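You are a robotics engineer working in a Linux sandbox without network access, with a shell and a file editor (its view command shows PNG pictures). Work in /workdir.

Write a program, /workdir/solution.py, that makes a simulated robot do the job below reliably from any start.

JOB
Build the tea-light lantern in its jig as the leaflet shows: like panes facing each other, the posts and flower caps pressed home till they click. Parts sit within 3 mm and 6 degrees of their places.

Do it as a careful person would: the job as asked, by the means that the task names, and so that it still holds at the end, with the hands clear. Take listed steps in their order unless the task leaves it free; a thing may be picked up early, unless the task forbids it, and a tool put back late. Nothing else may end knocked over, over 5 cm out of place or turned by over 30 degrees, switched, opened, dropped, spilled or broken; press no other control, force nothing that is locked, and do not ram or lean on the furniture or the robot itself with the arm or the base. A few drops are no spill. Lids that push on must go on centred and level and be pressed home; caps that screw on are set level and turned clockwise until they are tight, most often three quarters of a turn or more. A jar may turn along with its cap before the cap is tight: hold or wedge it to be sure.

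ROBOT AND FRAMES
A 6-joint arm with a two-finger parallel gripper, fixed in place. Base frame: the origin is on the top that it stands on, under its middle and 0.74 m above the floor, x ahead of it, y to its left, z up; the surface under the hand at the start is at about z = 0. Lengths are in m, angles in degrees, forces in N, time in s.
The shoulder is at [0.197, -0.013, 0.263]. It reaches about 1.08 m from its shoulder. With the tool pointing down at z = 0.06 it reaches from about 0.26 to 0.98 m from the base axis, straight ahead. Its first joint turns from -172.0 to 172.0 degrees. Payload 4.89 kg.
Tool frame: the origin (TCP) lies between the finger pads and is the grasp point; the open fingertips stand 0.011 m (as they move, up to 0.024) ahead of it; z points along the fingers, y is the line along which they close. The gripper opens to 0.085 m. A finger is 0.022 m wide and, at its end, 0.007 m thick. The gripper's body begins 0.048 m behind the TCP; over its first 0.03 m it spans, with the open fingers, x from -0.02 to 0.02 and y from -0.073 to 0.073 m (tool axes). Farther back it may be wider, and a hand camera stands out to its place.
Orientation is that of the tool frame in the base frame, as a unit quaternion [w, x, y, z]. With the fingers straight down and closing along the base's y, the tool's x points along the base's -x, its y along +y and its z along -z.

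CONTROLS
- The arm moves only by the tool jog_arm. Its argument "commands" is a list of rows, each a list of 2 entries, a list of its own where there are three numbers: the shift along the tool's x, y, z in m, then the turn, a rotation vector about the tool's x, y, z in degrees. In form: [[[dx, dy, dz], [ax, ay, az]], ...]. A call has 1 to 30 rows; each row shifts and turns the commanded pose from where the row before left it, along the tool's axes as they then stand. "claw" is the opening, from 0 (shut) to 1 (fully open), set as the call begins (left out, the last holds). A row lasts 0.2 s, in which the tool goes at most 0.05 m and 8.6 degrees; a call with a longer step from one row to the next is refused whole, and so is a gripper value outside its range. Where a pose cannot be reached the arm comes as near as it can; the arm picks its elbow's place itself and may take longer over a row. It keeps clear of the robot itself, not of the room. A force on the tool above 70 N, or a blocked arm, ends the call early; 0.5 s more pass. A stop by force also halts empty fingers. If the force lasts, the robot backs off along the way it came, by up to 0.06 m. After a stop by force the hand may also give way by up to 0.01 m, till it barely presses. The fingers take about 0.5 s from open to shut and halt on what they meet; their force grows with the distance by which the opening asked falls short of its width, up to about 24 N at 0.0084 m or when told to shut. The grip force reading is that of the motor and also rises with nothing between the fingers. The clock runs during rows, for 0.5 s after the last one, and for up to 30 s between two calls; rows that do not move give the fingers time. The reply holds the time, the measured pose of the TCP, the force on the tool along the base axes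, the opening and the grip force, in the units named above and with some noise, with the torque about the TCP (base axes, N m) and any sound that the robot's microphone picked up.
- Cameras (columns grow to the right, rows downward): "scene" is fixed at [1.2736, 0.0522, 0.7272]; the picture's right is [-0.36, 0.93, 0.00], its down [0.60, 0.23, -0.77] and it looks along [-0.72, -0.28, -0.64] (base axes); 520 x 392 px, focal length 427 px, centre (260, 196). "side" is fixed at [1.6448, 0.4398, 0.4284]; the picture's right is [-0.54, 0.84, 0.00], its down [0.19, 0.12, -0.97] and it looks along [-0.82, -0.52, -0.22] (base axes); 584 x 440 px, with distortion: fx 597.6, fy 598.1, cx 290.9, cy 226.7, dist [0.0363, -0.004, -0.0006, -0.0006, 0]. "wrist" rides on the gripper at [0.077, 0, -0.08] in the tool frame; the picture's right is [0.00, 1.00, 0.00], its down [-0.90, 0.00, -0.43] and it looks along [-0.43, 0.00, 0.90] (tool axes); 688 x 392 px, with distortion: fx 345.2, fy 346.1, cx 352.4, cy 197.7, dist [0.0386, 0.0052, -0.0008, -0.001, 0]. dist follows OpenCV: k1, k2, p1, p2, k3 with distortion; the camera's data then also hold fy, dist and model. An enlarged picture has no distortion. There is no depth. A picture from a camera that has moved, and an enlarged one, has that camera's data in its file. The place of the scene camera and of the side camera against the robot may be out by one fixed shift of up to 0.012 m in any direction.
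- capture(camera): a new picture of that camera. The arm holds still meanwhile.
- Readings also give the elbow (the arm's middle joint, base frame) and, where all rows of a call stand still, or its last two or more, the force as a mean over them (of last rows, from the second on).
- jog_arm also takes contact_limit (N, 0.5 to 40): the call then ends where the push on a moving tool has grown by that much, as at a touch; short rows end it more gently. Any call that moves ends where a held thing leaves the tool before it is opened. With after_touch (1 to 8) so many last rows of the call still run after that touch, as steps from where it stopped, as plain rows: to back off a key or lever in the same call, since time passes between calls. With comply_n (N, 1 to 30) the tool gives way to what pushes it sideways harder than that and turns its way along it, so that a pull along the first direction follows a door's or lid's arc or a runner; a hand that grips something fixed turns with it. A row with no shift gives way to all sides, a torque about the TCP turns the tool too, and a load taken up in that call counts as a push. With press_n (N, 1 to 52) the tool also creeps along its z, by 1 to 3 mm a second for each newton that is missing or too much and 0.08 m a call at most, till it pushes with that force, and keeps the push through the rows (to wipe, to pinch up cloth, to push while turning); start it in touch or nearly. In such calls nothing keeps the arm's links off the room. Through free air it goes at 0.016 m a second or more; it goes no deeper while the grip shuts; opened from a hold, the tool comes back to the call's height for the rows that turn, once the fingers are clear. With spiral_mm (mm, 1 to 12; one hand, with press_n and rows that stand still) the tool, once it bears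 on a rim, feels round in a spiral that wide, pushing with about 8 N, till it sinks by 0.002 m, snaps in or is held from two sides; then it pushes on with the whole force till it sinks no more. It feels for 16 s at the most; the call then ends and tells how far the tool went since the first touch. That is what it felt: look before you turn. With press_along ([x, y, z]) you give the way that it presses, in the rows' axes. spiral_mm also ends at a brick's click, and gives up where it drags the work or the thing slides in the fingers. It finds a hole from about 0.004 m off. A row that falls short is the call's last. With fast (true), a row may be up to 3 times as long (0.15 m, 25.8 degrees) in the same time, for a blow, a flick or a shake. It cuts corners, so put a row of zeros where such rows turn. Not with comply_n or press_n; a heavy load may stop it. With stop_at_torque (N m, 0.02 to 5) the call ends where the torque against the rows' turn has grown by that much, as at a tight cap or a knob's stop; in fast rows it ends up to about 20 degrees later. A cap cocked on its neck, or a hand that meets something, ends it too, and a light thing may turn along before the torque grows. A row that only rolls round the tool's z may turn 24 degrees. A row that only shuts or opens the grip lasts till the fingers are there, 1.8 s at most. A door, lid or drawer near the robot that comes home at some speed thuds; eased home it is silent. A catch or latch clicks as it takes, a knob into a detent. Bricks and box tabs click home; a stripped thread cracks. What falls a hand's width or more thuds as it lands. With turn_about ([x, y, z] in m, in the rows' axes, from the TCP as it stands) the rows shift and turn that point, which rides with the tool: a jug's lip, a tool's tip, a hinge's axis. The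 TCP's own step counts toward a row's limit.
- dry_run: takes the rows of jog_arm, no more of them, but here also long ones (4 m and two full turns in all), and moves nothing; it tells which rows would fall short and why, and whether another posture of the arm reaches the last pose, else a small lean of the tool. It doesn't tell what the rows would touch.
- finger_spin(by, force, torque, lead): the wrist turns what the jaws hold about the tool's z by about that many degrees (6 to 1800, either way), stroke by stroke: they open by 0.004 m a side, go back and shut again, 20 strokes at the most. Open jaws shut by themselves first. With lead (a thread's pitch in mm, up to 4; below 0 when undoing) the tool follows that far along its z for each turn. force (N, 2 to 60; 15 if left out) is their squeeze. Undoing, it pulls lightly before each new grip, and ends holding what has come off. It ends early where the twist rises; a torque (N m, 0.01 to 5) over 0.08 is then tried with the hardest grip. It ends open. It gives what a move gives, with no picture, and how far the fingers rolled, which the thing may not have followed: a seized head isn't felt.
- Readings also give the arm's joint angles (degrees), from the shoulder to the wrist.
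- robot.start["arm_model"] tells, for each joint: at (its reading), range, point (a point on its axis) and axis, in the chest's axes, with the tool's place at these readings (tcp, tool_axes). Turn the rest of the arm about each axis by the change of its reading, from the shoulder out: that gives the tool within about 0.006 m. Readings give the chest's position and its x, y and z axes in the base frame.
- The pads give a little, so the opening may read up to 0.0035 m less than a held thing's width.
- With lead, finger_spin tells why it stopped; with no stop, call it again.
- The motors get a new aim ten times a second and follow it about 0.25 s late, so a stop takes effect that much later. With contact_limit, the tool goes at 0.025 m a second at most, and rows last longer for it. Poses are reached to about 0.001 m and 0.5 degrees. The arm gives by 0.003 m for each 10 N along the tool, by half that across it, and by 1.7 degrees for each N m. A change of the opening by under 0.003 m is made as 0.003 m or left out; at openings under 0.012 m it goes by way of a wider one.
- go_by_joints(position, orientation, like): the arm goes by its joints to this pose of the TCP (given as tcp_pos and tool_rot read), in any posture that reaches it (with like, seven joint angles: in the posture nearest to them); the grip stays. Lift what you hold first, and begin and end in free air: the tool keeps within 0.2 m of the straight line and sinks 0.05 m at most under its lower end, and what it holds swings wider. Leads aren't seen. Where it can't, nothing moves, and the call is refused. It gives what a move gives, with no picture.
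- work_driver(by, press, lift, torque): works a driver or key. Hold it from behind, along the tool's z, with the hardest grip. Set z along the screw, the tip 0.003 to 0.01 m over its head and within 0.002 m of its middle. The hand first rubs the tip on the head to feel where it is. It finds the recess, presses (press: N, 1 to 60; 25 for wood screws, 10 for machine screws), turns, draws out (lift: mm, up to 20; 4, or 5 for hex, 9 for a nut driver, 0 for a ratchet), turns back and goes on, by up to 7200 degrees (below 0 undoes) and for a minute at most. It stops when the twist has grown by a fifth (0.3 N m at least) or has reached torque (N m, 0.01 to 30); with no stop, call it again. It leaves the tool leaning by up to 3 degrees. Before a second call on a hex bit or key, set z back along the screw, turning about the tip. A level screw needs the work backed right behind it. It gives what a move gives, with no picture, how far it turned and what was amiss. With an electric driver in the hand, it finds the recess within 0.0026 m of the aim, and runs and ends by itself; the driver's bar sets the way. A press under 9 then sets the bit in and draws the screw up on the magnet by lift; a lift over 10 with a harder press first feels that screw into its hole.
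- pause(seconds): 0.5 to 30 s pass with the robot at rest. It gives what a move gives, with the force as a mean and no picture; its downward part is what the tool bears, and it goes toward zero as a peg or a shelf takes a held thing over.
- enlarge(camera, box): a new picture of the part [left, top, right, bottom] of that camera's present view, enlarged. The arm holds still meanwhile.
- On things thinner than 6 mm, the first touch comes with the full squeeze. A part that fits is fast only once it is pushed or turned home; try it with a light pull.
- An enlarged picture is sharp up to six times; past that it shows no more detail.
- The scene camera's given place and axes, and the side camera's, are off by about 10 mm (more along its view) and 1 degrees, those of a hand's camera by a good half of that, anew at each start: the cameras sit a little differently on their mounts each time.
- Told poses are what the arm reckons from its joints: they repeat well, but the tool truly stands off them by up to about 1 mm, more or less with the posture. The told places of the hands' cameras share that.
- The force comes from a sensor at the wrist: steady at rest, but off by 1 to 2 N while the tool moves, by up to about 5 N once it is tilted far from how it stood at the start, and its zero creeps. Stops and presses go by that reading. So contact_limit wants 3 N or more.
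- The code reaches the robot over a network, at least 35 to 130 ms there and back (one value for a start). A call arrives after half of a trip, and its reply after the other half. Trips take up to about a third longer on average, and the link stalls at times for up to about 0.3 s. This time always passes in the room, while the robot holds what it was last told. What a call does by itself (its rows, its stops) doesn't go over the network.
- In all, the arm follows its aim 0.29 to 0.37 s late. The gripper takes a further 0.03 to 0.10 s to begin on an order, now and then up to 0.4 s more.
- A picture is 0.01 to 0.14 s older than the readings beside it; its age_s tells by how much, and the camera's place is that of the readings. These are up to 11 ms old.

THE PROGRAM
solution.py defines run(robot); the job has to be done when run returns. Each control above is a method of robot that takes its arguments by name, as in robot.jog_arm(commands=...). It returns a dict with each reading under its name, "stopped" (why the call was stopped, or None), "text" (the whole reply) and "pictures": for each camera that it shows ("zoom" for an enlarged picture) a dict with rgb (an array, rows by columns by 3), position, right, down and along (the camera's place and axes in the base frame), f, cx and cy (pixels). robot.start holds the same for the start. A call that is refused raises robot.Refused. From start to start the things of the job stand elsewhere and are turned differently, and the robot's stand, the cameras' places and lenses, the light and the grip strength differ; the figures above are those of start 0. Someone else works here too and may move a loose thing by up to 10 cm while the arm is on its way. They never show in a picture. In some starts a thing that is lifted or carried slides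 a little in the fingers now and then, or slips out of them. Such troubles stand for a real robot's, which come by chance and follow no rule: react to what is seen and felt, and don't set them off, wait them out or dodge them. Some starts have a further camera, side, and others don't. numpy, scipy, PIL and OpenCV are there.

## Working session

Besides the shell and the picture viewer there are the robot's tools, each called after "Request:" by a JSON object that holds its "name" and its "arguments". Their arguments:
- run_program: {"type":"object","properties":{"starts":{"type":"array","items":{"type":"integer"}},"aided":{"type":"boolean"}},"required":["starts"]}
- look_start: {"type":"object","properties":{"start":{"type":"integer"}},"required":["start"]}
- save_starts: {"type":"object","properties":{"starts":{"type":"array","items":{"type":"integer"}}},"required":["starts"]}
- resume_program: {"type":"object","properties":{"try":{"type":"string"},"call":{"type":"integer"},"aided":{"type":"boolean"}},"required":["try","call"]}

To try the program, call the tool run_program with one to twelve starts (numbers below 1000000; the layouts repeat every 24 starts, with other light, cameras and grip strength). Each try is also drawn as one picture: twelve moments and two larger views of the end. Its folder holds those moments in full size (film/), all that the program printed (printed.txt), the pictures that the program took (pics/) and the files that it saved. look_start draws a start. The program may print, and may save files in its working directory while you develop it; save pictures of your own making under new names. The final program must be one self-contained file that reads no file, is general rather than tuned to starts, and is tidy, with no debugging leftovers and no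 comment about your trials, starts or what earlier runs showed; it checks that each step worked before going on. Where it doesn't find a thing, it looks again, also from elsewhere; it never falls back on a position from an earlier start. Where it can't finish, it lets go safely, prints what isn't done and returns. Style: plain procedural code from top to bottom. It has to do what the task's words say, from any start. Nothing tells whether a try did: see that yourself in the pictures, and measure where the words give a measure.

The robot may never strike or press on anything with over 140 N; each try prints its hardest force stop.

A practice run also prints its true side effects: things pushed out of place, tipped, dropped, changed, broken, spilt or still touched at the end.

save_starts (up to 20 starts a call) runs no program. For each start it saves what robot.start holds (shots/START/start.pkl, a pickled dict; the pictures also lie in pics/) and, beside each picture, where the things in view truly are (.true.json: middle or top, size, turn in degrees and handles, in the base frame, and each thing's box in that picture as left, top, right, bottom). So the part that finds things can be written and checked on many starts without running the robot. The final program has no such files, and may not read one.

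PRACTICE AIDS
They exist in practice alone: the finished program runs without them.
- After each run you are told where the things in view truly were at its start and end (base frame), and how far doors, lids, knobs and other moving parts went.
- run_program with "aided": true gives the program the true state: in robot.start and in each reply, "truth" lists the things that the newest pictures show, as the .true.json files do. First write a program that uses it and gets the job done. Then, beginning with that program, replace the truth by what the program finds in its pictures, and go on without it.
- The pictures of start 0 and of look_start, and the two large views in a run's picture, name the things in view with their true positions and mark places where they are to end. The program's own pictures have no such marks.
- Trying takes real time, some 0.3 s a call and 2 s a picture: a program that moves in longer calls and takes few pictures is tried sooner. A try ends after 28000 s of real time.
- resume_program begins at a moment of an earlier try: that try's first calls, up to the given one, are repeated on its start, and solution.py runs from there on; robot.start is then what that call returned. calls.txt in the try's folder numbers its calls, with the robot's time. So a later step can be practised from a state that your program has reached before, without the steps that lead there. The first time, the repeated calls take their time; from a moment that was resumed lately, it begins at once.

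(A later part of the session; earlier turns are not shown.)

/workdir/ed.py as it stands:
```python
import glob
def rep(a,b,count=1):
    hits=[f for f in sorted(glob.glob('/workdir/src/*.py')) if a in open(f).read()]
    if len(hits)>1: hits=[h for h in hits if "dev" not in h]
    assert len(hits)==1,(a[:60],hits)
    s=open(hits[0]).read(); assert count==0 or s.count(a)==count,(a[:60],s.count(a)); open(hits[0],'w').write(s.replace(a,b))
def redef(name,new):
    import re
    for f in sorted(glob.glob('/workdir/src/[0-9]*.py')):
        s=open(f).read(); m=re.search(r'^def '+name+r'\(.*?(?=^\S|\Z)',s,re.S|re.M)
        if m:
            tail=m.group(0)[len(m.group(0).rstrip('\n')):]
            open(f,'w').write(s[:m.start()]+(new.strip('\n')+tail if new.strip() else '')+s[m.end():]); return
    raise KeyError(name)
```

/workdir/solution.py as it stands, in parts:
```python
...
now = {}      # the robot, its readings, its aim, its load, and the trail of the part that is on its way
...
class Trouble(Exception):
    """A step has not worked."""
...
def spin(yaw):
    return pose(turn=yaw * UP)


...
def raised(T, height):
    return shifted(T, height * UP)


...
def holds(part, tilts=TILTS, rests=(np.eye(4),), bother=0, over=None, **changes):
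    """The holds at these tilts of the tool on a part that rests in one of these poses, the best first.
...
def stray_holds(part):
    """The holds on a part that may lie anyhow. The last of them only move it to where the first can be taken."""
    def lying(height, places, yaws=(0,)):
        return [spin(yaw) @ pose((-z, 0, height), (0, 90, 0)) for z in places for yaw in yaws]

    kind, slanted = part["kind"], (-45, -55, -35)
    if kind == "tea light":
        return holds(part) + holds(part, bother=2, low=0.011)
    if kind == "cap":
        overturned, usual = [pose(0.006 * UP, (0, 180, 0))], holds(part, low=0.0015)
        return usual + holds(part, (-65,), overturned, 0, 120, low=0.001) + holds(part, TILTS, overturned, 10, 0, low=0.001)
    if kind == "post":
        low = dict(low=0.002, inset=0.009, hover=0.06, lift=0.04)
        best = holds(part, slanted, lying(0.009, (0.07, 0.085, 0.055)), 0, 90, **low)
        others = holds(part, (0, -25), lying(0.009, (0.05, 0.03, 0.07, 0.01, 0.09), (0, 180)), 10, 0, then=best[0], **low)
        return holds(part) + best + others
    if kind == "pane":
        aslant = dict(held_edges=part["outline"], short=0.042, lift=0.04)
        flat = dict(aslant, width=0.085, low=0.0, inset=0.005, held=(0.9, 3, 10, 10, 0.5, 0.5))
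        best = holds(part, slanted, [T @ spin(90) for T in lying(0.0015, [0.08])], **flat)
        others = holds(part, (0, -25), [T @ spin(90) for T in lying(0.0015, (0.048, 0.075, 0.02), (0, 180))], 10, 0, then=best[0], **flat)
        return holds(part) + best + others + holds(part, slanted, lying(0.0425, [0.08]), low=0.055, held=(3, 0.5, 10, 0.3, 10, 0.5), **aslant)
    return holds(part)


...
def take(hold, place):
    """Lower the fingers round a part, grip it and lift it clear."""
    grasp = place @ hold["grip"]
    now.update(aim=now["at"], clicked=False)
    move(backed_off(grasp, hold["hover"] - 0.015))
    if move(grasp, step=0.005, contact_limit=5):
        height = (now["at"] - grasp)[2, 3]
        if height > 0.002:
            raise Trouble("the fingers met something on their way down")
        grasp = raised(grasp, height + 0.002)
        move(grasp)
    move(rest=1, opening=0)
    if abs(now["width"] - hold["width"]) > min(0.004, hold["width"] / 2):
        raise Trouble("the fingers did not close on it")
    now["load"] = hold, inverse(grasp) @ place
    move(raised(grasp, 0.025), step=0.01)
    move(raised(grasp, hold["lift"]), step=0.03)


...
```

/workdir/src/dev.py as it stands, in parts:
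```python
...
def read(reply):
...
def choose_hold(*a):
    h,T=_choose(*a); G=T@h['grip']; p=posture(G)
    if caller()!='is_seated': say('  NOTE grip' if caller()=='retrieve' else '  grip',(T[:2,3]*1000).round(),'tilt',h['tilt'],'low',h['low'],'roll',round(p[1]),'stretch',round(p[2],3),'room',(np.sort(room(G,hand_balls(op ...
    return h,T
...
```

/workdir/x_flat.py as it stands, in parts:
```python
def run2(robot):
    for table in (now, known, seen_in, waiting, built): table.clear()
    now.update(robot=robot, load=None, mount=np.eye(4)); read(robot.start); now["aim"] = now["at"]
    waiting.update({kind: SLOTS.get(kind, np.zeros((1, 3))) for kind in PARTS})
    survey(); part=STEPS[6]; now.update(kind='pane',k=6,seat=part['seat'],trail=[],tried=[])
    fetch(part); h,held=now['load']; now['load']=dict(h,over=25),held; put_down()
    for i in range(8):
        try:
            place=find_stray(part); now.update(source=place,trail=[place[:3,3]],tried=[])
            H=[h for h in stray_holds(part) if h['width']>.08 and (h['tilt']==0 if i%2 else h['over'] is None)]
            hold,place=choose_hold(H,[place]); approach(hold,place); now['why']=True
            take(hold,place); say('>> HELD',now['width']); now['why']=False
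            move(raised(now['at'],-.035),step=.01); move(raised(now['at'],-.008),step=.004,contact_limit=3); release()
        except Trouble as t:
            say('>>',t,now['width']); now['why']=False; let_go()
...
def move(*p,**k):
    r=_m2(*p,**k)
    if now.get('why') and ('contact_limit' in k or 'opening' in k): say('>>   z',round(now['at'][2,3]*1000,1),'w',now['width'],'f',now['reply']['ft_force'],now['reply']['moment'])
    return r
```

Request:
{"name": "run_program", "arguments": {"starts": [33], "aided": true}}

```text
start 33: the program ran to its end; ended at 357 s after 174 calls; force stops 0; side effects: none; picture: runs/031_start33/film.png
truly, at the start (base frame, m): brass cup middle [0.791, -0.124, 0.006], turned 40.0 degrees; pink tea light middle [0.605, -0.102, 0.008], turned 65.0 degrees; orange pane middle [0.291, -0.339, 0.054], turned -160.0 degrees; blue pane middle [0.182, -0.377, 0.054], turned -160.0 degrees; orange pane middle [0.201, -0.431, 0.054], turned -160.0 degrees; blue pane middle [0.31, -0.392, 0.054], turned -160.0 degrees; roof frame middle [0.758, -0.317, 0.011], turned -58.0 degrees; corner post middle [0.419, -0.071, 0.068], turned -161.0 degrees; corner post middle [0.367, -0.089, 0.068], turned -161.0 degrees; corner post middle [0.315, -0.107, 0.068], turned -161.0 degrees; corner post middle [0.263, -0.125, 0.068], turned -161.0 degrees; flower cap middle [0.932, -0.213, 0.026], turned -178.0 degrees; flower cap middle [0.934, -0.265, 0.026], turned -128.0 degrees; flower cap middle [0.936, -0.317, 0.026], turned -78.0 degrees; flower cap middle [0.937, -0.369, 0.026], turned -28.0 degrees; post stand middle [0.341, -0.098, 0.01], turned -161.0 degrees
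truly, at the end (base frame, m): brass cup middle [0.791, -0.124, 0.006], turned 40.0 degrees; pink tea light middle [0.605, -0.102, 0.008], turned 65.0 degrees; orange pane middle [0.291, -0.339, 0.054], turned -160.0 degrees; blue pane middle [0.182, -0.377, 0.054], turned -160.0 degrees; orange pane middle [0.358, -0.011, 0.012], turned 2.0 degrees; blue pane middle [0.31, -0.392, 0.054], turned -160.0 degrees; roof frame middle [0.758, -0.317, 0.011], turned -58.0 degrees; corner post middle [0.419, -0.071, 0.068], turned -161.0 degrees; corner post middle [0.367, -0.089, 0.068], turned -161.0 degrees; corner post middle [0.315, -0.107, 0.068], turned -161.0 degrees; corner post middle [0.263, -0.125, 0.068], turned -161.0 degrees; flower cap middle [0.932, -0.213, 0.026], turned -178.0 degrees; flower cap middle [0.934, -0.265, 0.026], turned -128.0 degrees; flower cap middle [0.936, -0.317, 0.026], turned -78.0 degrees; flower cap middle [0.937, -0.369, 0.026], turned -28.0 degrees; post stand middle [0.341, -0.098, 0.01], turned -161.0 degrees
```

```bash
cd /workdir && grep -h ">>\|grip\|Error\|  !" runs/031_start33/out.txt | cut -c1-110
```

```text
   50   grip [ 201. -431.] tilt 0.0 low 0.072 roll 72 stretch 0.343 room [27. 52. 62.]
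   95 >> the hand has no room or reach for it 0.0851
  123   grip [550. -52.] tilt 0.0 low 0.0 roll 153 stretch 0.327 room [ 0. 33. 39.]
  132 >>   z 11.9 w 0.0851 f [0.4, 0.1, 0.9] [-0.03, 0.06, -0.01]
  138 >>   z 26.4 w 0.0088 f [-1.6, -0.5, 34.6] [-0.01, 0.15, 0.0]
  138 >> the fingers did not close on it 0.0088
  165 >> the hand has no room or reach for it 0.0847
  193   grip [551. -48.] tilt 0.0 low 0.0 roll 154 stretch 0.324 room [-0. 35. 39.]
  202 >>   z 11.1 w 0.0856 f [-0.2, 0.7, 3.1] [-0.13, 0.07, -0.01]
  203 >>   z 11.5 w 0.0851 f [-0.9, 0.4, 3.9] [-0.17, -0.11, -0.03]
  206 >> HELD 0.0851
  232   ! thud  [0.365, 0.0001, 0.2842]
  259 >> the hand has no room or reach for it 0.0851
  290 >> the hand has no room or reach for it 0.0851
  321 >> the hand has no room or reach for it 0.0851
  353 >> the hand has no room or reach for it 0.0851
```

```bash
cd /workdir && python3 - <<'E'
from ed import *
rep('''    if move(grasp, step=0.005, contact_limit=5):
        height = (now["at"] - grasp)[2, 3]
        if height > 0.002:
            raise Trouble("the fingers met something on their way down")
        grasp = raised(grasp, height + 0.002)
        move(grasp)
    move(rest=1, opening=0)
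''','''    if move(raised(grasp, -0.004 * by_edges), step=0.005, contact_limit=5):
        height = (now["at"] - grasp)[2, 3]
        if height > 0.002:
            raise Trouble("the fingers met something on their way down")
        grasp = raised(grasp, height + 0.002 * (not by_edges))
        move(grasp)
    move(rest=1, opening=hold["width"] - 0.012 if by_edges else 0)
''')
rep('''    grasp = place @ hold["grip"]
    now.update(aim''','''    grasp, by_edges = place @ hold["grip"], hold["width"] > 0.08
    now.update(aim''')
rep('''        best = holds(part, slanted, [T @ spin(90) for T in lying(0.0015, [0.08])], **flat)
''','''        best = (holds(part, slanted + (-25, -62), [T @ spin(90) for T in lying(0.0015, [0.08])], **flat)
                + holds(part, (35, 25), [T @ spin(90) for T in lying(0.0015, [0.08], [180])], 3, **flat))
''')
rep("(0.048, 0.075, 0.02), (0, 180))], 10, 0,","(0.048, 0.075, 0.02), (0, 180))], 14, 0,")
s=open('x_flat.py').read().replace("and (h['tilt']==0 if i%2 else h['over'] is None)","").replace("hold,place=choose_hold(H,[place]); ","hold,place=choose_hold(H,[place]); now['tilt']=hold['tilt']; ").replace("range(8)","range(7)")
open('x_flat.py','w').write(s)
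E
cat src/[0-9]*.py src/dev.py x_flat.py > solution.py
```

```text
(no output)
```

Request:
{"name": "run_program", "arguments": {"starts": [33,34], "aided": true}}

```text
start 33: the program ran to its end; ended at 356 s after 188 calls; force stops 0; side effects: none; picture: runs/032_start33/film.png
truly, at the start (base frame, m): brass cup middle [0.791, -0.124, 0.006], turned 40.0 degrees; pink tea light middle [0.605, -0.102, 0.008], turned 65.0 degrees; orange pane middle [0.291, -0.339, 0.054], turned -160.0 degrees; blue pane middle [0.182, -0.377, 0.054], turned -160.0 degrees; orange pane middle [0.201, -0.431, 0.054], turned -160.0 degrees; blue pane middle [0.31, -0.392, 0.054], turned -160.0 degrees; roof frame middle [0.758, -0.317, 0.011], turned -58.0 degrees; corner post middle [0.419, -0.071, 0.068], turned -161.0 degrees; corner post middle [0.367, -0.089, 0.068], turned -161.0 degrees; corner post middle [0.315, -0.107, 0.068], turned -161.0 degrees; corner post middle [0.263, -0.125, 0.068], turned -161.0 degrees; flower cap middle [0.932, -0.213, 0.026], turned -178.0 degrees; flower cap middle [0.934, -0.265, 0.026], turned -128.0 degrees; flower cap middle [0.936, -0.317, 0.026], turned -78.0 degrees; flower cap middle [0.937, -0.369, 0.026], turned -28.0 degrees; post stand middle [0.341, -0.098, 0.01], turned -161.0 degrees
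truly, at the end (base frame, m): brass cup middle [0.791, -0.124, 0.006], turned 40.0 degrees; pink tea light middle [0.605, -0.102, 0.008], turned 65.0 degrees; orange pane middle [0.291, -0.339, 0.054], turned -160.0 degrees; blue pane middle [0.182, -0.377, 0.054], turned -160.0 degrees; orange pane middle [0.515, -0.087, 0.002], turned -85.0 degrees; blue pane middle [0.31, -0.392, 0.054], turned -160.0 degrees; roof frame middle [0.758, -0.317, 0.011], turned -58.0 degrees; corner post middle [0.419, -0.071, 0.068], turned -161.0 degrees; corner post middle [0.367, -0.089, 0.068], turned -161.0 degrees; corner post middle [0.315, -0.107, 0.068], turned -161.0 degrees; corner post middle [0.263, -0.125, 0.068], turned -161.0 degrees; flower cap middle [0.932, -0.213, 0.026], turned -178.0 degrees; flower cap middle [0.934, -0.265, 0.026], turned -128.0 degrees; flower cap middle [0.936, -0.317, 0.026], turned -78.0 degrees; flower cap middle [0.937, -0.369, 0.026], turned -28.0 degrees; post stand middle [0.341, -0.098, 0.01], turned -161.0 degrees

start 34: the program ran to its end; ended at 423 s after 209 calls; force stops 0; side effects: none; picture: runs/032_start34/film.png
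truly, at the start (base frame, m): brass cup middle [0.666, -0.038, 0.006], turned 130.0 degrees; pink tea light middle [0.634, -0.167, 0.008], turned 167.0 degrees; orange pane middle [0.38, -0.336, 0.054], turned 168.0 degrees; blue pane middle [0.267, -0.313, 0.054], turned 168.0 degrees; orange pane middle [0.256, -0.368, 0.054], turned 168.0 degrees; blue pane middle [0.368, -0.392, 0.054], turned 168.0 degrees; roof frame middle [0.733, -0.345, 0.011], turned 166.0 degrees; corner post middle [0.428, -0.09, 0.068], turned -155.0 degrees; corner post middle [0.378, -0.113, 0.068], turned -155.0 degrees; corner post middle [0.328, -0.135, 0.068], turned -155.0 degrees; corner post middle [0.278, -0.158, 0.068], turned -155.0 degrees; flower cap middle [0.872, -0.181, 0.026], turned -148.0 degrees; flower cap middle [0.899, -0.225, 0.026], turned -98.0 degrees; flower cap middle [0.927, -0.269, 0.026], turned -48.0 degrees; flower cap middle [0.955, -0.312, 0.026], turned 2.0 degrees; post stand middle [0.353, -0.124, 0.01], turned -155.0 degrees
truly, at the end (base frame, m): brass cup middle [0.666, -0.038, 0.006], turned 130.0 degrees; pink tea light middle [0.634, -0.167, 0.008], turned 167.0 degrees; orange pane middle [0.38, -0.336, 0.054], turned 168.0 degrees; blue pane middle [0.267, -0.313, 0.054], turned 168.0 degrees; orange pane middle [0.594, -0.084, 0.05], turned -120.0 degrees; blue pane middle [0.368, -0.392, 0.054], turned 168.0 degrees; roof frame middle [0.733, -0.345, 0.011], turned 166.0 degrees; corner post middle [0.428, -0.09, 0.068], turned -155.0 degrees; corner post middle [0.378, -0.113, 0.068], turned -155.0 degrees; corner post middle [0.328, -0.135, 0.068], turned -155.0 degrees; corner post middle [0.278, -0.158, 0.068], turned -155.0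 degrees; flower cap middle [0.872, -0.181, 0.026], turned -148.0 degrees; flower cap middle [0.899, -0.225, 0.026], turned -98.0 degrees; flower cap middle [0.927, -0.269, 0.026], turned -48.0 degrees; flower cap middle [0.955, -0.312, 0.026], turned 2.0 degrees; lantern foot middle [0.55, -0.285, 0.02], turned 180.0 degrees
```

```bash
cd /workdir && grep -h ">>\|grip\|Error\|  !" runs/032_start3*/out.txt | cut -c1-90 | sed 's/  */ /g; s/ roll.*//; s/, /,/g; s/>> //' | cut -d' ' -f3- | tr '\n' '|' | sed 's/grip/\ngrip/g'
```

```text
grip [ 201. -432.] tilt 0.0 low 0.072|
grip [550. -53.] tilt 0.0 low 0.0|z 10.6 w 0.0851 f [0.3,-0.2,1.6] [0.04,0.05,0.02]|z 11.3 w 0.0851 f [-0.3,0.0,2.0] [-0.05,0.0,0.0]|HELD 0.0851|
grip [552. -52.] tilt 0.0 low 0.0|z 11.4 w 0.0851 f [0.1,0.3,1.0] [0.0,0.04,-0.01]|z 11.9 w 0.0851 f [-0.3,-0.2,3.1] [0.05,0.06,0.0]|HELD 0.0851|
grip [552. -53.] tilt 0.0 low 0.0|z 11.3 w 0.0851 f [0.1,0.4,0.6] [-0.09,0.07,0.0]|z 12.0 w 0.0851 f [-0.1,-0.3,1.6] [0.03,-0.01,0.02]|HELD 0.0851|
grip [552. -53.] tilt 0.0 low 0.0|z 11.3 w 0.0851 f [0.1,0.2,0.9] [-0.03,0.02,-0.01]|z 16.7 w 0.0744 f [-2.4,3.5,13.1] [-0.49,-0.02,-0.06]|the fingers did not close on it 0.0744|
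grip [554. -63.] tilt 0.0 low 0.0|z 12.1 w 0.0851 f [0.3,0.5,0.8] [-0.07,0.05,0.0]|z 17.5 w 0.0724 f [0.7,3.8,13.4] [-0.33,0.09,-0.01]|the fingers did not close on it 0.0724|
grip [555. -72.] tilt 0.0 low 0.0|z 11.0 w 0.0851 f [0.2,0.6,0.3] [-0.09,0.02,0.0]|z 11.8 w 0.0851 f [0.1,0.4,0.0] [-0.06,0.03,0.0]|HELD 0.0851|
grip [561. -72.] tilt 0.0 low 0.0|z 11.9 w 0.0851 f [0.3,0.1,0.9] [-0.04,0.04,0.01]|z 17.0 w 0.0744 f [-0.4,1.0,6.6] [-0.28,-0.01,0.04]|the fingers did not close on it 0.0744|
grip [ 256. -369.] tilt 0.0 low 0.072|
grip [535. -53.] tilt -45.0 low 0.0|z 15.4 w 0.0853 f [1.2,0.5,1.7] [-0.03,0.09,0.14]|z 16.4 w 0.0853 f [0.9,-0.3,1.8] [-0.1,0.06,0.11]|HELD 0.0853|
grip [546. -59.] tilt -25.0 low 0.0|z 14.5 w 0.0853 f [0.5,0.3,1.4] [-0.03,0.05,0.02]|z 14.9 w 0.0853 f [0.5,0.1,1.8] [-0.01,0.02,0.01]|HELD 0.0853|
grip [550. -62.] tilt 0.0 low 0.0|z 11.3 w 0.0853 f [0.5,0.6,1.4] [-0.08,0.06,-0.01]|z 12.0 w 0.0853 f [0.2,0.4,1.6] [-0.02,0.01,-0.01]|HELD 0.0853|
grip [550. -61.] tilt 0.0 low 0.0|z 11.1 w 0.0853 f [0.7,1.0,2.0] [-0.14,0.11,-0.01]|z 11.8 w 0.0853 f [0.3,0.3,2.0] [-0.08,0.04,0.0]|HELD 0.0853|
grip [551. -61.] tilt 0.0 low 0.0|z 11.2 w 0.0853 f [0.4,0.7,2.1] [-0.15,0.05,0.04]|z 11.7 w 0.0853 f [-0.1,0.1,2.3] [-0.03,0.03,0.02]|HELD 0.0853|
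grip [552. -62.] tilt 0.0 low 0.0|z 11.2 w 0.0853 f [0.5,0.3,1.8] [-0.04,0.09,0.02]|z 11.9 w 0.0853 f [0.2,-0.2,2.0] [0.0,0.07,0.03]|HELD 0.0853|
grip [553. -61.] tilt 0.0 low 0.0|z 10.8 w 0.0853 f [0.5,0.8,1.9] [-0.07,0.07,0.0]|z 11.4 w 0.0853 f [-0.1,-0.1,1.9] [0.0,0.0,0.02]|HELD 0.0853|
```

```bash
cd /workdir && ls && wc -l src/*.py && cat mk.sh && cat src/60_job.py
```

```text
__pycache__
e1.py
e10.py
e11.py
e12.py
e13.py
e2.py
e3.py
e4.py
e5.py
e6.py
e7.py
e8.py
e9.py
ed.py
exp.py
k10.pkl
last.sh
lay.py
layouts.pkl
lib0.py
m6_cam.npy
m6_tcp.npy
mk.sh
off.py
pics
pole2.pkl
r2.py
rep.py
roof2.json
runs
sh.py
sheet.py
shots
sim.py
solution.py
src
src_v0
src_v1
src_v2
src_v3
st.py
start0
t1.py
t10.py
t11.py
t12.py
t13.py
t14.py
t15.py
t16.py
t17.py
t18.py
t19.py
t2.py
t20.py
t21.py
t22.py
t23.py
t24.py
t25.py
t26.py
t27.py
t28.py
t29.py
t3.py
t30.py
t31.py
t32.py
t33.py
t34.py
t4.py
t5.py
t6.py
t7.py
t8.py
t9.py
tab.py
vis0.py
x_drop.py
x_drop2.py
x_flat.py
  140 src/10_base.py
  214 src/20_edges.py
  115 src/25_search.py
  171 src/30_models.py
  167 src/40_plan.py
  156 src/50_look.py
  319 src/60_job.py
   96 src/dev.py
 1378 total
cd /workdir; cat src/[0-9]*.py src/dev.py > solution.py; echo "$1" >> solution.py; python3 -m py_compile solution.py


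# ---------------------------------------------------------------- holding a part
# A hold is a part together with the tool's pose in its frame.

TILTS = (0, -10, 10, -20, 20, -30, 30, -40, 40)


def holds(part, tilts=TILTS, rests=(np.eye(4),), bother=0, over=None, **changes):
    """The holds at these tilts of the tool on a part that rests in one of these poses, the best first.
    With over, the part is not set in but put down, turned over by that angle. A tilted finger
    holds a flat part with its lower corner."""
    part, result = dict(part, over=over, **changes), []
    tip = fingertip(part["width"])
    for tilt, side in grid(tilts, part["sides"]):
        corner = np.clip(tilt / 3000, -0.006, 0.006) * (part["inset"] < 0.01)
        T = hand((0, side, 0), 0, tilt) @ pose((-corner, 0, part["inset"] - tip))
        T = raised(T, part["low"] - carry(T, grid([-0.011, 0.011], [0], [tip]))[:, 2].min())
        result += [dict(part, tilt=tilt, rest=rest, grip=inverse(rest) @ T, bother=bother + abs(tilt - tilts[0]) / 8 + k / 2)
                   for k, rest in enumerate(rests)]
    return result


def stray_holds(part):
    """The holds on a part that may lie anyhow. The last of them only move it to where the first can be taken."""
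    def lying(height, places, yaws=(0,)):
        return [spin(yaw) @ pose((-z, 0, height), (0, 90, 0)) for z in places for yaw in yaws]

    kind, slanted = part["kind"], (-45, -55, -35)
    if kind == "tea light":
        return holds(part) + holds(part, bother=2, low=0.011)
    if kind == "cap":
        overturned, usual = [pose(0.006 * UP, (0, 180, 0))], holds(part, low=0.0015)
        return usual + holds(part, (-65,), overturned, 0, 120, low=0.001) + holds(part, TILTS, overturned, 10, 0, low=0.001)
    if kind == "post":
        low = dict(low=0.002, inset=0.009, hover=0.06, lift=0.04)
        best = holds(part, slanted, lying(0.009, (0.07, 0.085, 0.055)), 0, 90, **low)
        others = holds(part, (0, -25), lying(0.009, (0.05, 0.03, 0.07, 0.01, 0.09), (0, 180)), 10, 0, then=best[0], **low)
        return holds(part) + best + others
    if kind == "pane":
        aslant = dict(held_edges=part["outline"], short=0.042, lift=0.04)
        flat = dict(aslant, width=0.085, low=0.0, inset=0.005, held=(0.9, 3, 10, 10, 0.5, 0.5))
        best = (holds(part, slanted + (-25, -62), [T @ spin(90) for T in lying(0.0015, [0.08])], **flat)
                + holds(part, (35, 25), [T @ spin(90) for T in lying(0.0015, [0.08], [180])], 3, **flat))
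        others = holds(part, (0, -25), [T @ spin(90) for T in lying(0.0015, (0.048, 0.075, 0.02), (0, 180))], 14, 0, then=best[0], **flat)
        return holds(part) + best + others + holds(part, slanted, lying(0.0425, [0.08]), low=0.055, held=(3, 0.5, 10, 0.3, 10, 0.5), **aslant)
    return holds(part)


def opening_for(hold):
    return min(FULL_OPENING, hold["width"] + 0.014)


def ways_in(hold, held):
    """Each way round that a held part can be set in: its cost, and the seat turned that way."""
    balls, boxes = hand_balls(opening_for(hold)), obstacles()
    turned = [hold["seat"] @ spin(yaw) for yaw in range(0, 360, hold["turn"])]
    return [(cost(raised(known["foot"] @ T @ inverse(held), hold["short"]), balls, boxes), T) for T in turned]


def choose_hold(holds, places):
    """The easiest hold on any of the parts at these poses, and that pose turned to suit it.
    What has been tried on this part already is not readily tried again."""
    choices = []
    for hold in holds:
        bother, balls = hold["bother"], hand_balls(opening_for(hold))
        if bother < min((choice[0] for choice in choices), default=np.inf):
            if hold["over"] is None:
                bother += min(12, *(choice[0] / 4 for choice in ways_in(hold, inverse(hold["grip"]))))
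            for place in places:
                boxes = obstacles(but=place)
                for T in (place @ spin(yaw) for yaw in range(0, 360, hold["turn"])):
                    if T[2, :3] @ hold["rest"][2, :3] > 0.7:
                        grasp = T @ hold["grip"]
                        repeats = sum(gap(grasp, old) < 0.012 and angle_between(grasp, old) < 25 for old in now["tried"])
                        choices.append((bother + 4 * repeats + cost_from_above(grasp, balls, boxes) + strain(raised(grasp, hold["lift"])), hold, T))
    hold, T = easiest(choices)
    now["tried"].append(T @ hold["grip"])
    return hold, T


def backed_off(T, distance):
    """A tool pose moved up in the plane of its pads."""
    return shifted(T, distance * (UP - T[2, 1] * T[:3, 1]))


def approach(hold, place):
    """Go over a part, and measure it if it stands upright. Gives its pose, and whether it is there."""
    travel(backed_off(place @ hold["grip"], hold["hover"]), opening_for(hold))
    if place[2, 2] < 0.995:
        return place, True
    found, share, _ = measure(hold["edges"], place, hold["waiting"])
    return pose((*found[:2, 3], place[2, 3]), np.degrees(np.arctan2(found[1, 0], found[0, 0])) * UP), share > 0.35


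def take(hold, place):
    """Lower the fingers round a part, grip it and lift it clear."""
    grasp, by_edges = place @ hold["grip"], hold["width"] > 0.08
    now.update(aim=now["at"], clicked=False)
    move(backed_off(grasp, hold["hover"] - 0.015))
    if move(raised(grasp, -0.004 * by_edges), step=0.005, contact_limit=5):
        height = (now["at"] - grasp)[2, 3]
        if height > 0.002:
            raise Trouble("the fingers met something on their way down")
        grasp = raised(grasp, height + 0.002 * (not by_edges))
        move(grasp)
    move(rest=1, opening=hold["width"] - 0.012 if by_edges else 0)
    if abs(now["width"] - hold["width"]) > min(0.004, hold["width"] / 2):
        raise Trouble("the fingers did not close on it")
    now["load"] = hold, inverse(grasp) @ place
    move(raised(grasp, 0.025), step=0.01)
    move(raised(grasp, hold["lift"]), step=0.03)


def release():
    hold, now["load"] = now["load"][0], None
    move(rest=1, opening=opening_for(hold))
    move(now["at"] @ pose(-0.02 * UP), within_reach(raised(now["at"] @ pose(-0.02 * UP), hold["hover"] - 0.02)))


def put_down():
    """Set the held part down on a free spot near the jig, where it is easy to take again."""
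    (hold, held), boxes, choices = now["load"], obstacles(), []
    balls, over = hand_balls(opening_for(hold), now["load"]), hold["over"] or 0
    height = -(carry(hand((0, 0, 0), 0, hold["tilt"] + over), balls[:, :3])[:, 2] - balls[:, 3]).min()
    for radius, bearing, heading in grid([0.19, 0.27], range(0, 360, 15), range(0, 360, 30)):
        spot = carry(known["foot"], radius * spin(bearing)[:3, 0])
        T = hand(spot + (height + 0.005) * UP, heading, hold["tilt"] + over)
        later = cost_from_above(T @ held @ hold.get("then", hold)["grip"], hand_balls(opening_for(hold)), boxes)
        choices.append((cost_from_above(T, balls, boxes) + later + 100 * max(0, 0.12 - distances([spot], boxes)[1:].min()), T))
    T, = easiest(choices)
    travel(raised(T, 0.015))
    move(raised(T, 0 if over > 90 else -0.008), step=0.004, contact_limit=3)
    now["source"] = now["at"] @ held
    release()


def let_go():
    """Put down what is held, or else open the fingers a little and rise clear."""
    if now["load"]:
        put_down()
    move(rest=1, opening=now["width"] + 0.012)
    move(within_reach(raised(now["at"], np.clip(0.2 - now["at"][2, 3], 0.02, 0.07))))


# ---------------------------------------------------------------- the steps

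def colour_at(place):
    pixels = project(seen_in["pane"], carry(place, grid(np.linspace(-0.04, 0.04, 9), [0], [0.093])))
    columns, rows = np.rint(pixels[in_picture(seen_in["pane"], pixels)]).astype(int).T
    return max(("orange", "blue"), key=lambda colour: colour_maps(seen_in["pane"])[colour][rows, columns].sum())


def fetch(part):
    """Take the handiest of the waiting parts. From here on it has a trail, by which it can be found again."""
    kind = part["kind"]
    for _ in range(3):
        locate(kind)
        places = known[kind] @ pose(waiting[kind])
        hold, place = choose_hold(holds(part), [T for T in places if kind != "pane" or colour_at(T) == part["colour"]])
        found, there = approach(hold, place)
        if there:
            break
    waiting[kind] = waiting[kind][[gap(T, place) > 0.001 for T in places]]
    now.update(source=found, trail=[place[:3, 3]])
    if not there:
        raise Trouble("it is not where it was seen")
    take(hold, found)


def retrieve(part):
    """Find a part that has got away and take it again, unless it turns out to sit on its seat."""
    place, seat = find_stray(part), known["foot"] @ part["seat"]
    now.update(source=place, trail=[place[:3, 3]])
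    if gap(place, seat) > part["play"] or place[2, 2] < 0.997:
        hold, place = choose_hold(stray_holds(part), [place])
        found, there = approach(hold, place)
        if not there:
            raise Trouble("it is not where it was seen")
        take(hold, found)


def measure_load():
    """Measure how the part sits in the fingers, where it may have slid or swung. A round part rights
    itself on its seat, so only its place counts."""
    hold, held = now["load"]
    pivot = pose(carry(inverse(held), (fingertip(hold["width"]) - hold["inset"]) * UP))
    believed = now["at"] @ held @ pivot
    found, share, _ = measure(placed(inverse(pivot), hold.get("held_edges", hold["edges"])), believed, hold["held"])
    if hold["turn"] < 90:
        found[:3, :3] = believed[:3, :3]
    if share > 0.3:
        now["load"] = hold, inverse(now["at"]) @ found @ inverse(pivot)


def measure_lantern():
    """Follow the foot through the play that it has in its jig."""
    foot, share, _ = measure(lantern_edges(), known["foot"], (2, 2, 0, 0, 0, 1))
    if share > 0.3 and gap(foot, known["foot"]) < 0.003:
        known["foot"] = foot


def set_in():
    """Bring the held part over its seat and lower it in, feeling for the way if it lands on an edge."""
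    hold = now["load"][0]
    seat, = easiest(ways_in(*now["load"]))

    def tool_at(height):
        return raised(known["foot"] @ seat @ inverse(now["load"][1]), height)

    def height():
        return (inverse(known["foot"] @ seat) @ now["at"] @ now["load"][1])[2, 3]

    for _ in range(3):
        travel(tool_at(hold["entry"] + max(0.032, hold["hover"] - 0.015)))
        measure_load()
        if now["at"][2, 2] < -0.85:
            measure_lantern()
        now["aim"] = now["at"]
        move(tool_at(hold["entry"] + 0.008), rest=3)
        now["aim"] = now["at"]
        move(tool_at(hold["entry"] + 0.003), tool_at(max(-0.002, hold["short"] - 0.015)), step=0.005, contact_limit=5)
        feel = {}
        while hold["kind"] != "pane" and height() > hold["short"]:
            before = height()
            move(rest=4, press_n=8, press_along=(-now["at"][2, :3]).tolist(), **feel)
            if before - height() < 0.0015 and feel:
                break
            feel = {"spiral_mm": 3} if before - height() < 0.0015 else {}
        if height() < hold["short"]:
            return release()
        move(raised(now["at"], hold["entry"] + 0.02 - height()), step=0.01)
    raise Trouble("it would not go in")


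def is_seated(part):
    """Look from above whether a part sits on its seat; one that is yet to click stands a little proud."""
    hold, place = choose_hold(holds(part), [raised(known["foot"] @ part["seat"], part["short"])])
    place = raised(place, (0.001 if part["press"] else 0) - part["short"])
    travel(raised(place @ hold["grip"], hold["hover"]), opening_for(hold))
    found, share, view = measure(part.get("seated_edges", part["edges"]), place, part["seated"])
    colour = likeness(view, lies_of(part)[0][1][:1], found[None])[0]
    return share > 0.35 and colour > 0.2 and gap(found, place) < part["play"]


def press_home(part):
    """Press on a part with the shut fingers until it clicks."""
    place = known["foot"] @ part["seat"]
    top = carry(place, (part["press"] + fingertip(0)) * UP)
    balls, boxes = hand_balls(0), obstacles()
    heading = np.degrees(np.arctan2(-now["at"][0, 1], now["at"][1, 1]))
    T, = easiest((cost(T, balls, boxes), T) for T in (hand(top, heading + turn) for turn in range(0, 360, 30)))
    travel(raised(T, 0.01), 0)
    now["aim"] = now["at"]
    if move(raised(T, 0.005), raised(T, -0.004), step=0.004, contact_limit=4):
        for force in (20, 28, 36):
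            move(rest=3, press_n=force)
            if now["clicked"]:
                break
    move(raised(now["at"], 0.04))
    if not now["clicked"]:
        raise Trouble("it did not click home")


def bring_to_seat(part):
    """Get a part onto its seat, from where it waits or from where it has got to."""
    if not now["trail"]:
        fetch(part)
    elif not is_seated(part):
        retrieve(part)
    if now["load"] and now["load"][0]["over"] is not None:
        raise Trouble("it has to be put down and taken anew")
    if now["load"]:
        set_in()
        if not is_seated(part):
            raise Trouble("it does not sit right")


def install(part):
    """Do one step of the leaflet, trying again from wherever a failed try leaves the part."""
    troubles = []
    now.update(trail=[], tried=[])
    for _ in range(15):
        try:
            if troubles:
                let_go()
            bring_to_seat(part)
            if part["press"]:
                press_home(part)
            built.append(part)
            return
        except (Trouble, now["robot"].Refused) as trouble:
            print(f"The {part['kind']}: {trouble}.")
            troubles.append(str(trouble))
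            if troubles[-4:] == [str(trouble)] * 4:
                break
    raise Trouble(f"the {part['kind']} could not be set in")


def run(robot):
    for table in (now, known, seen_in, waiting, built):
        table.clear()
    now.update(robot=robot, load=None, mount=np.eye(4))
    read(robot.start)
    now["aim"] = now["at"]
    waiting.update({kind: SLOTS.get(kind, np.zeros((1, 3))) for kind in PARTS})
    try:
        survey()
        for part in STEPS:
            install(part)
        print("The lantern is built.")
    except (Trouble, robot.Refused) as trouble:
        print(f"Stopped, as {trouble}. Not done: {', '.join(part['kind'] for part in STEPS[len(built):])}.")
    try:
        let_go()
    except Trouble:
        if now["load"]:
            move(raised(now["at"], -now["at"][2, 3]), step=0.005, contact_limit=3)
            release()
```

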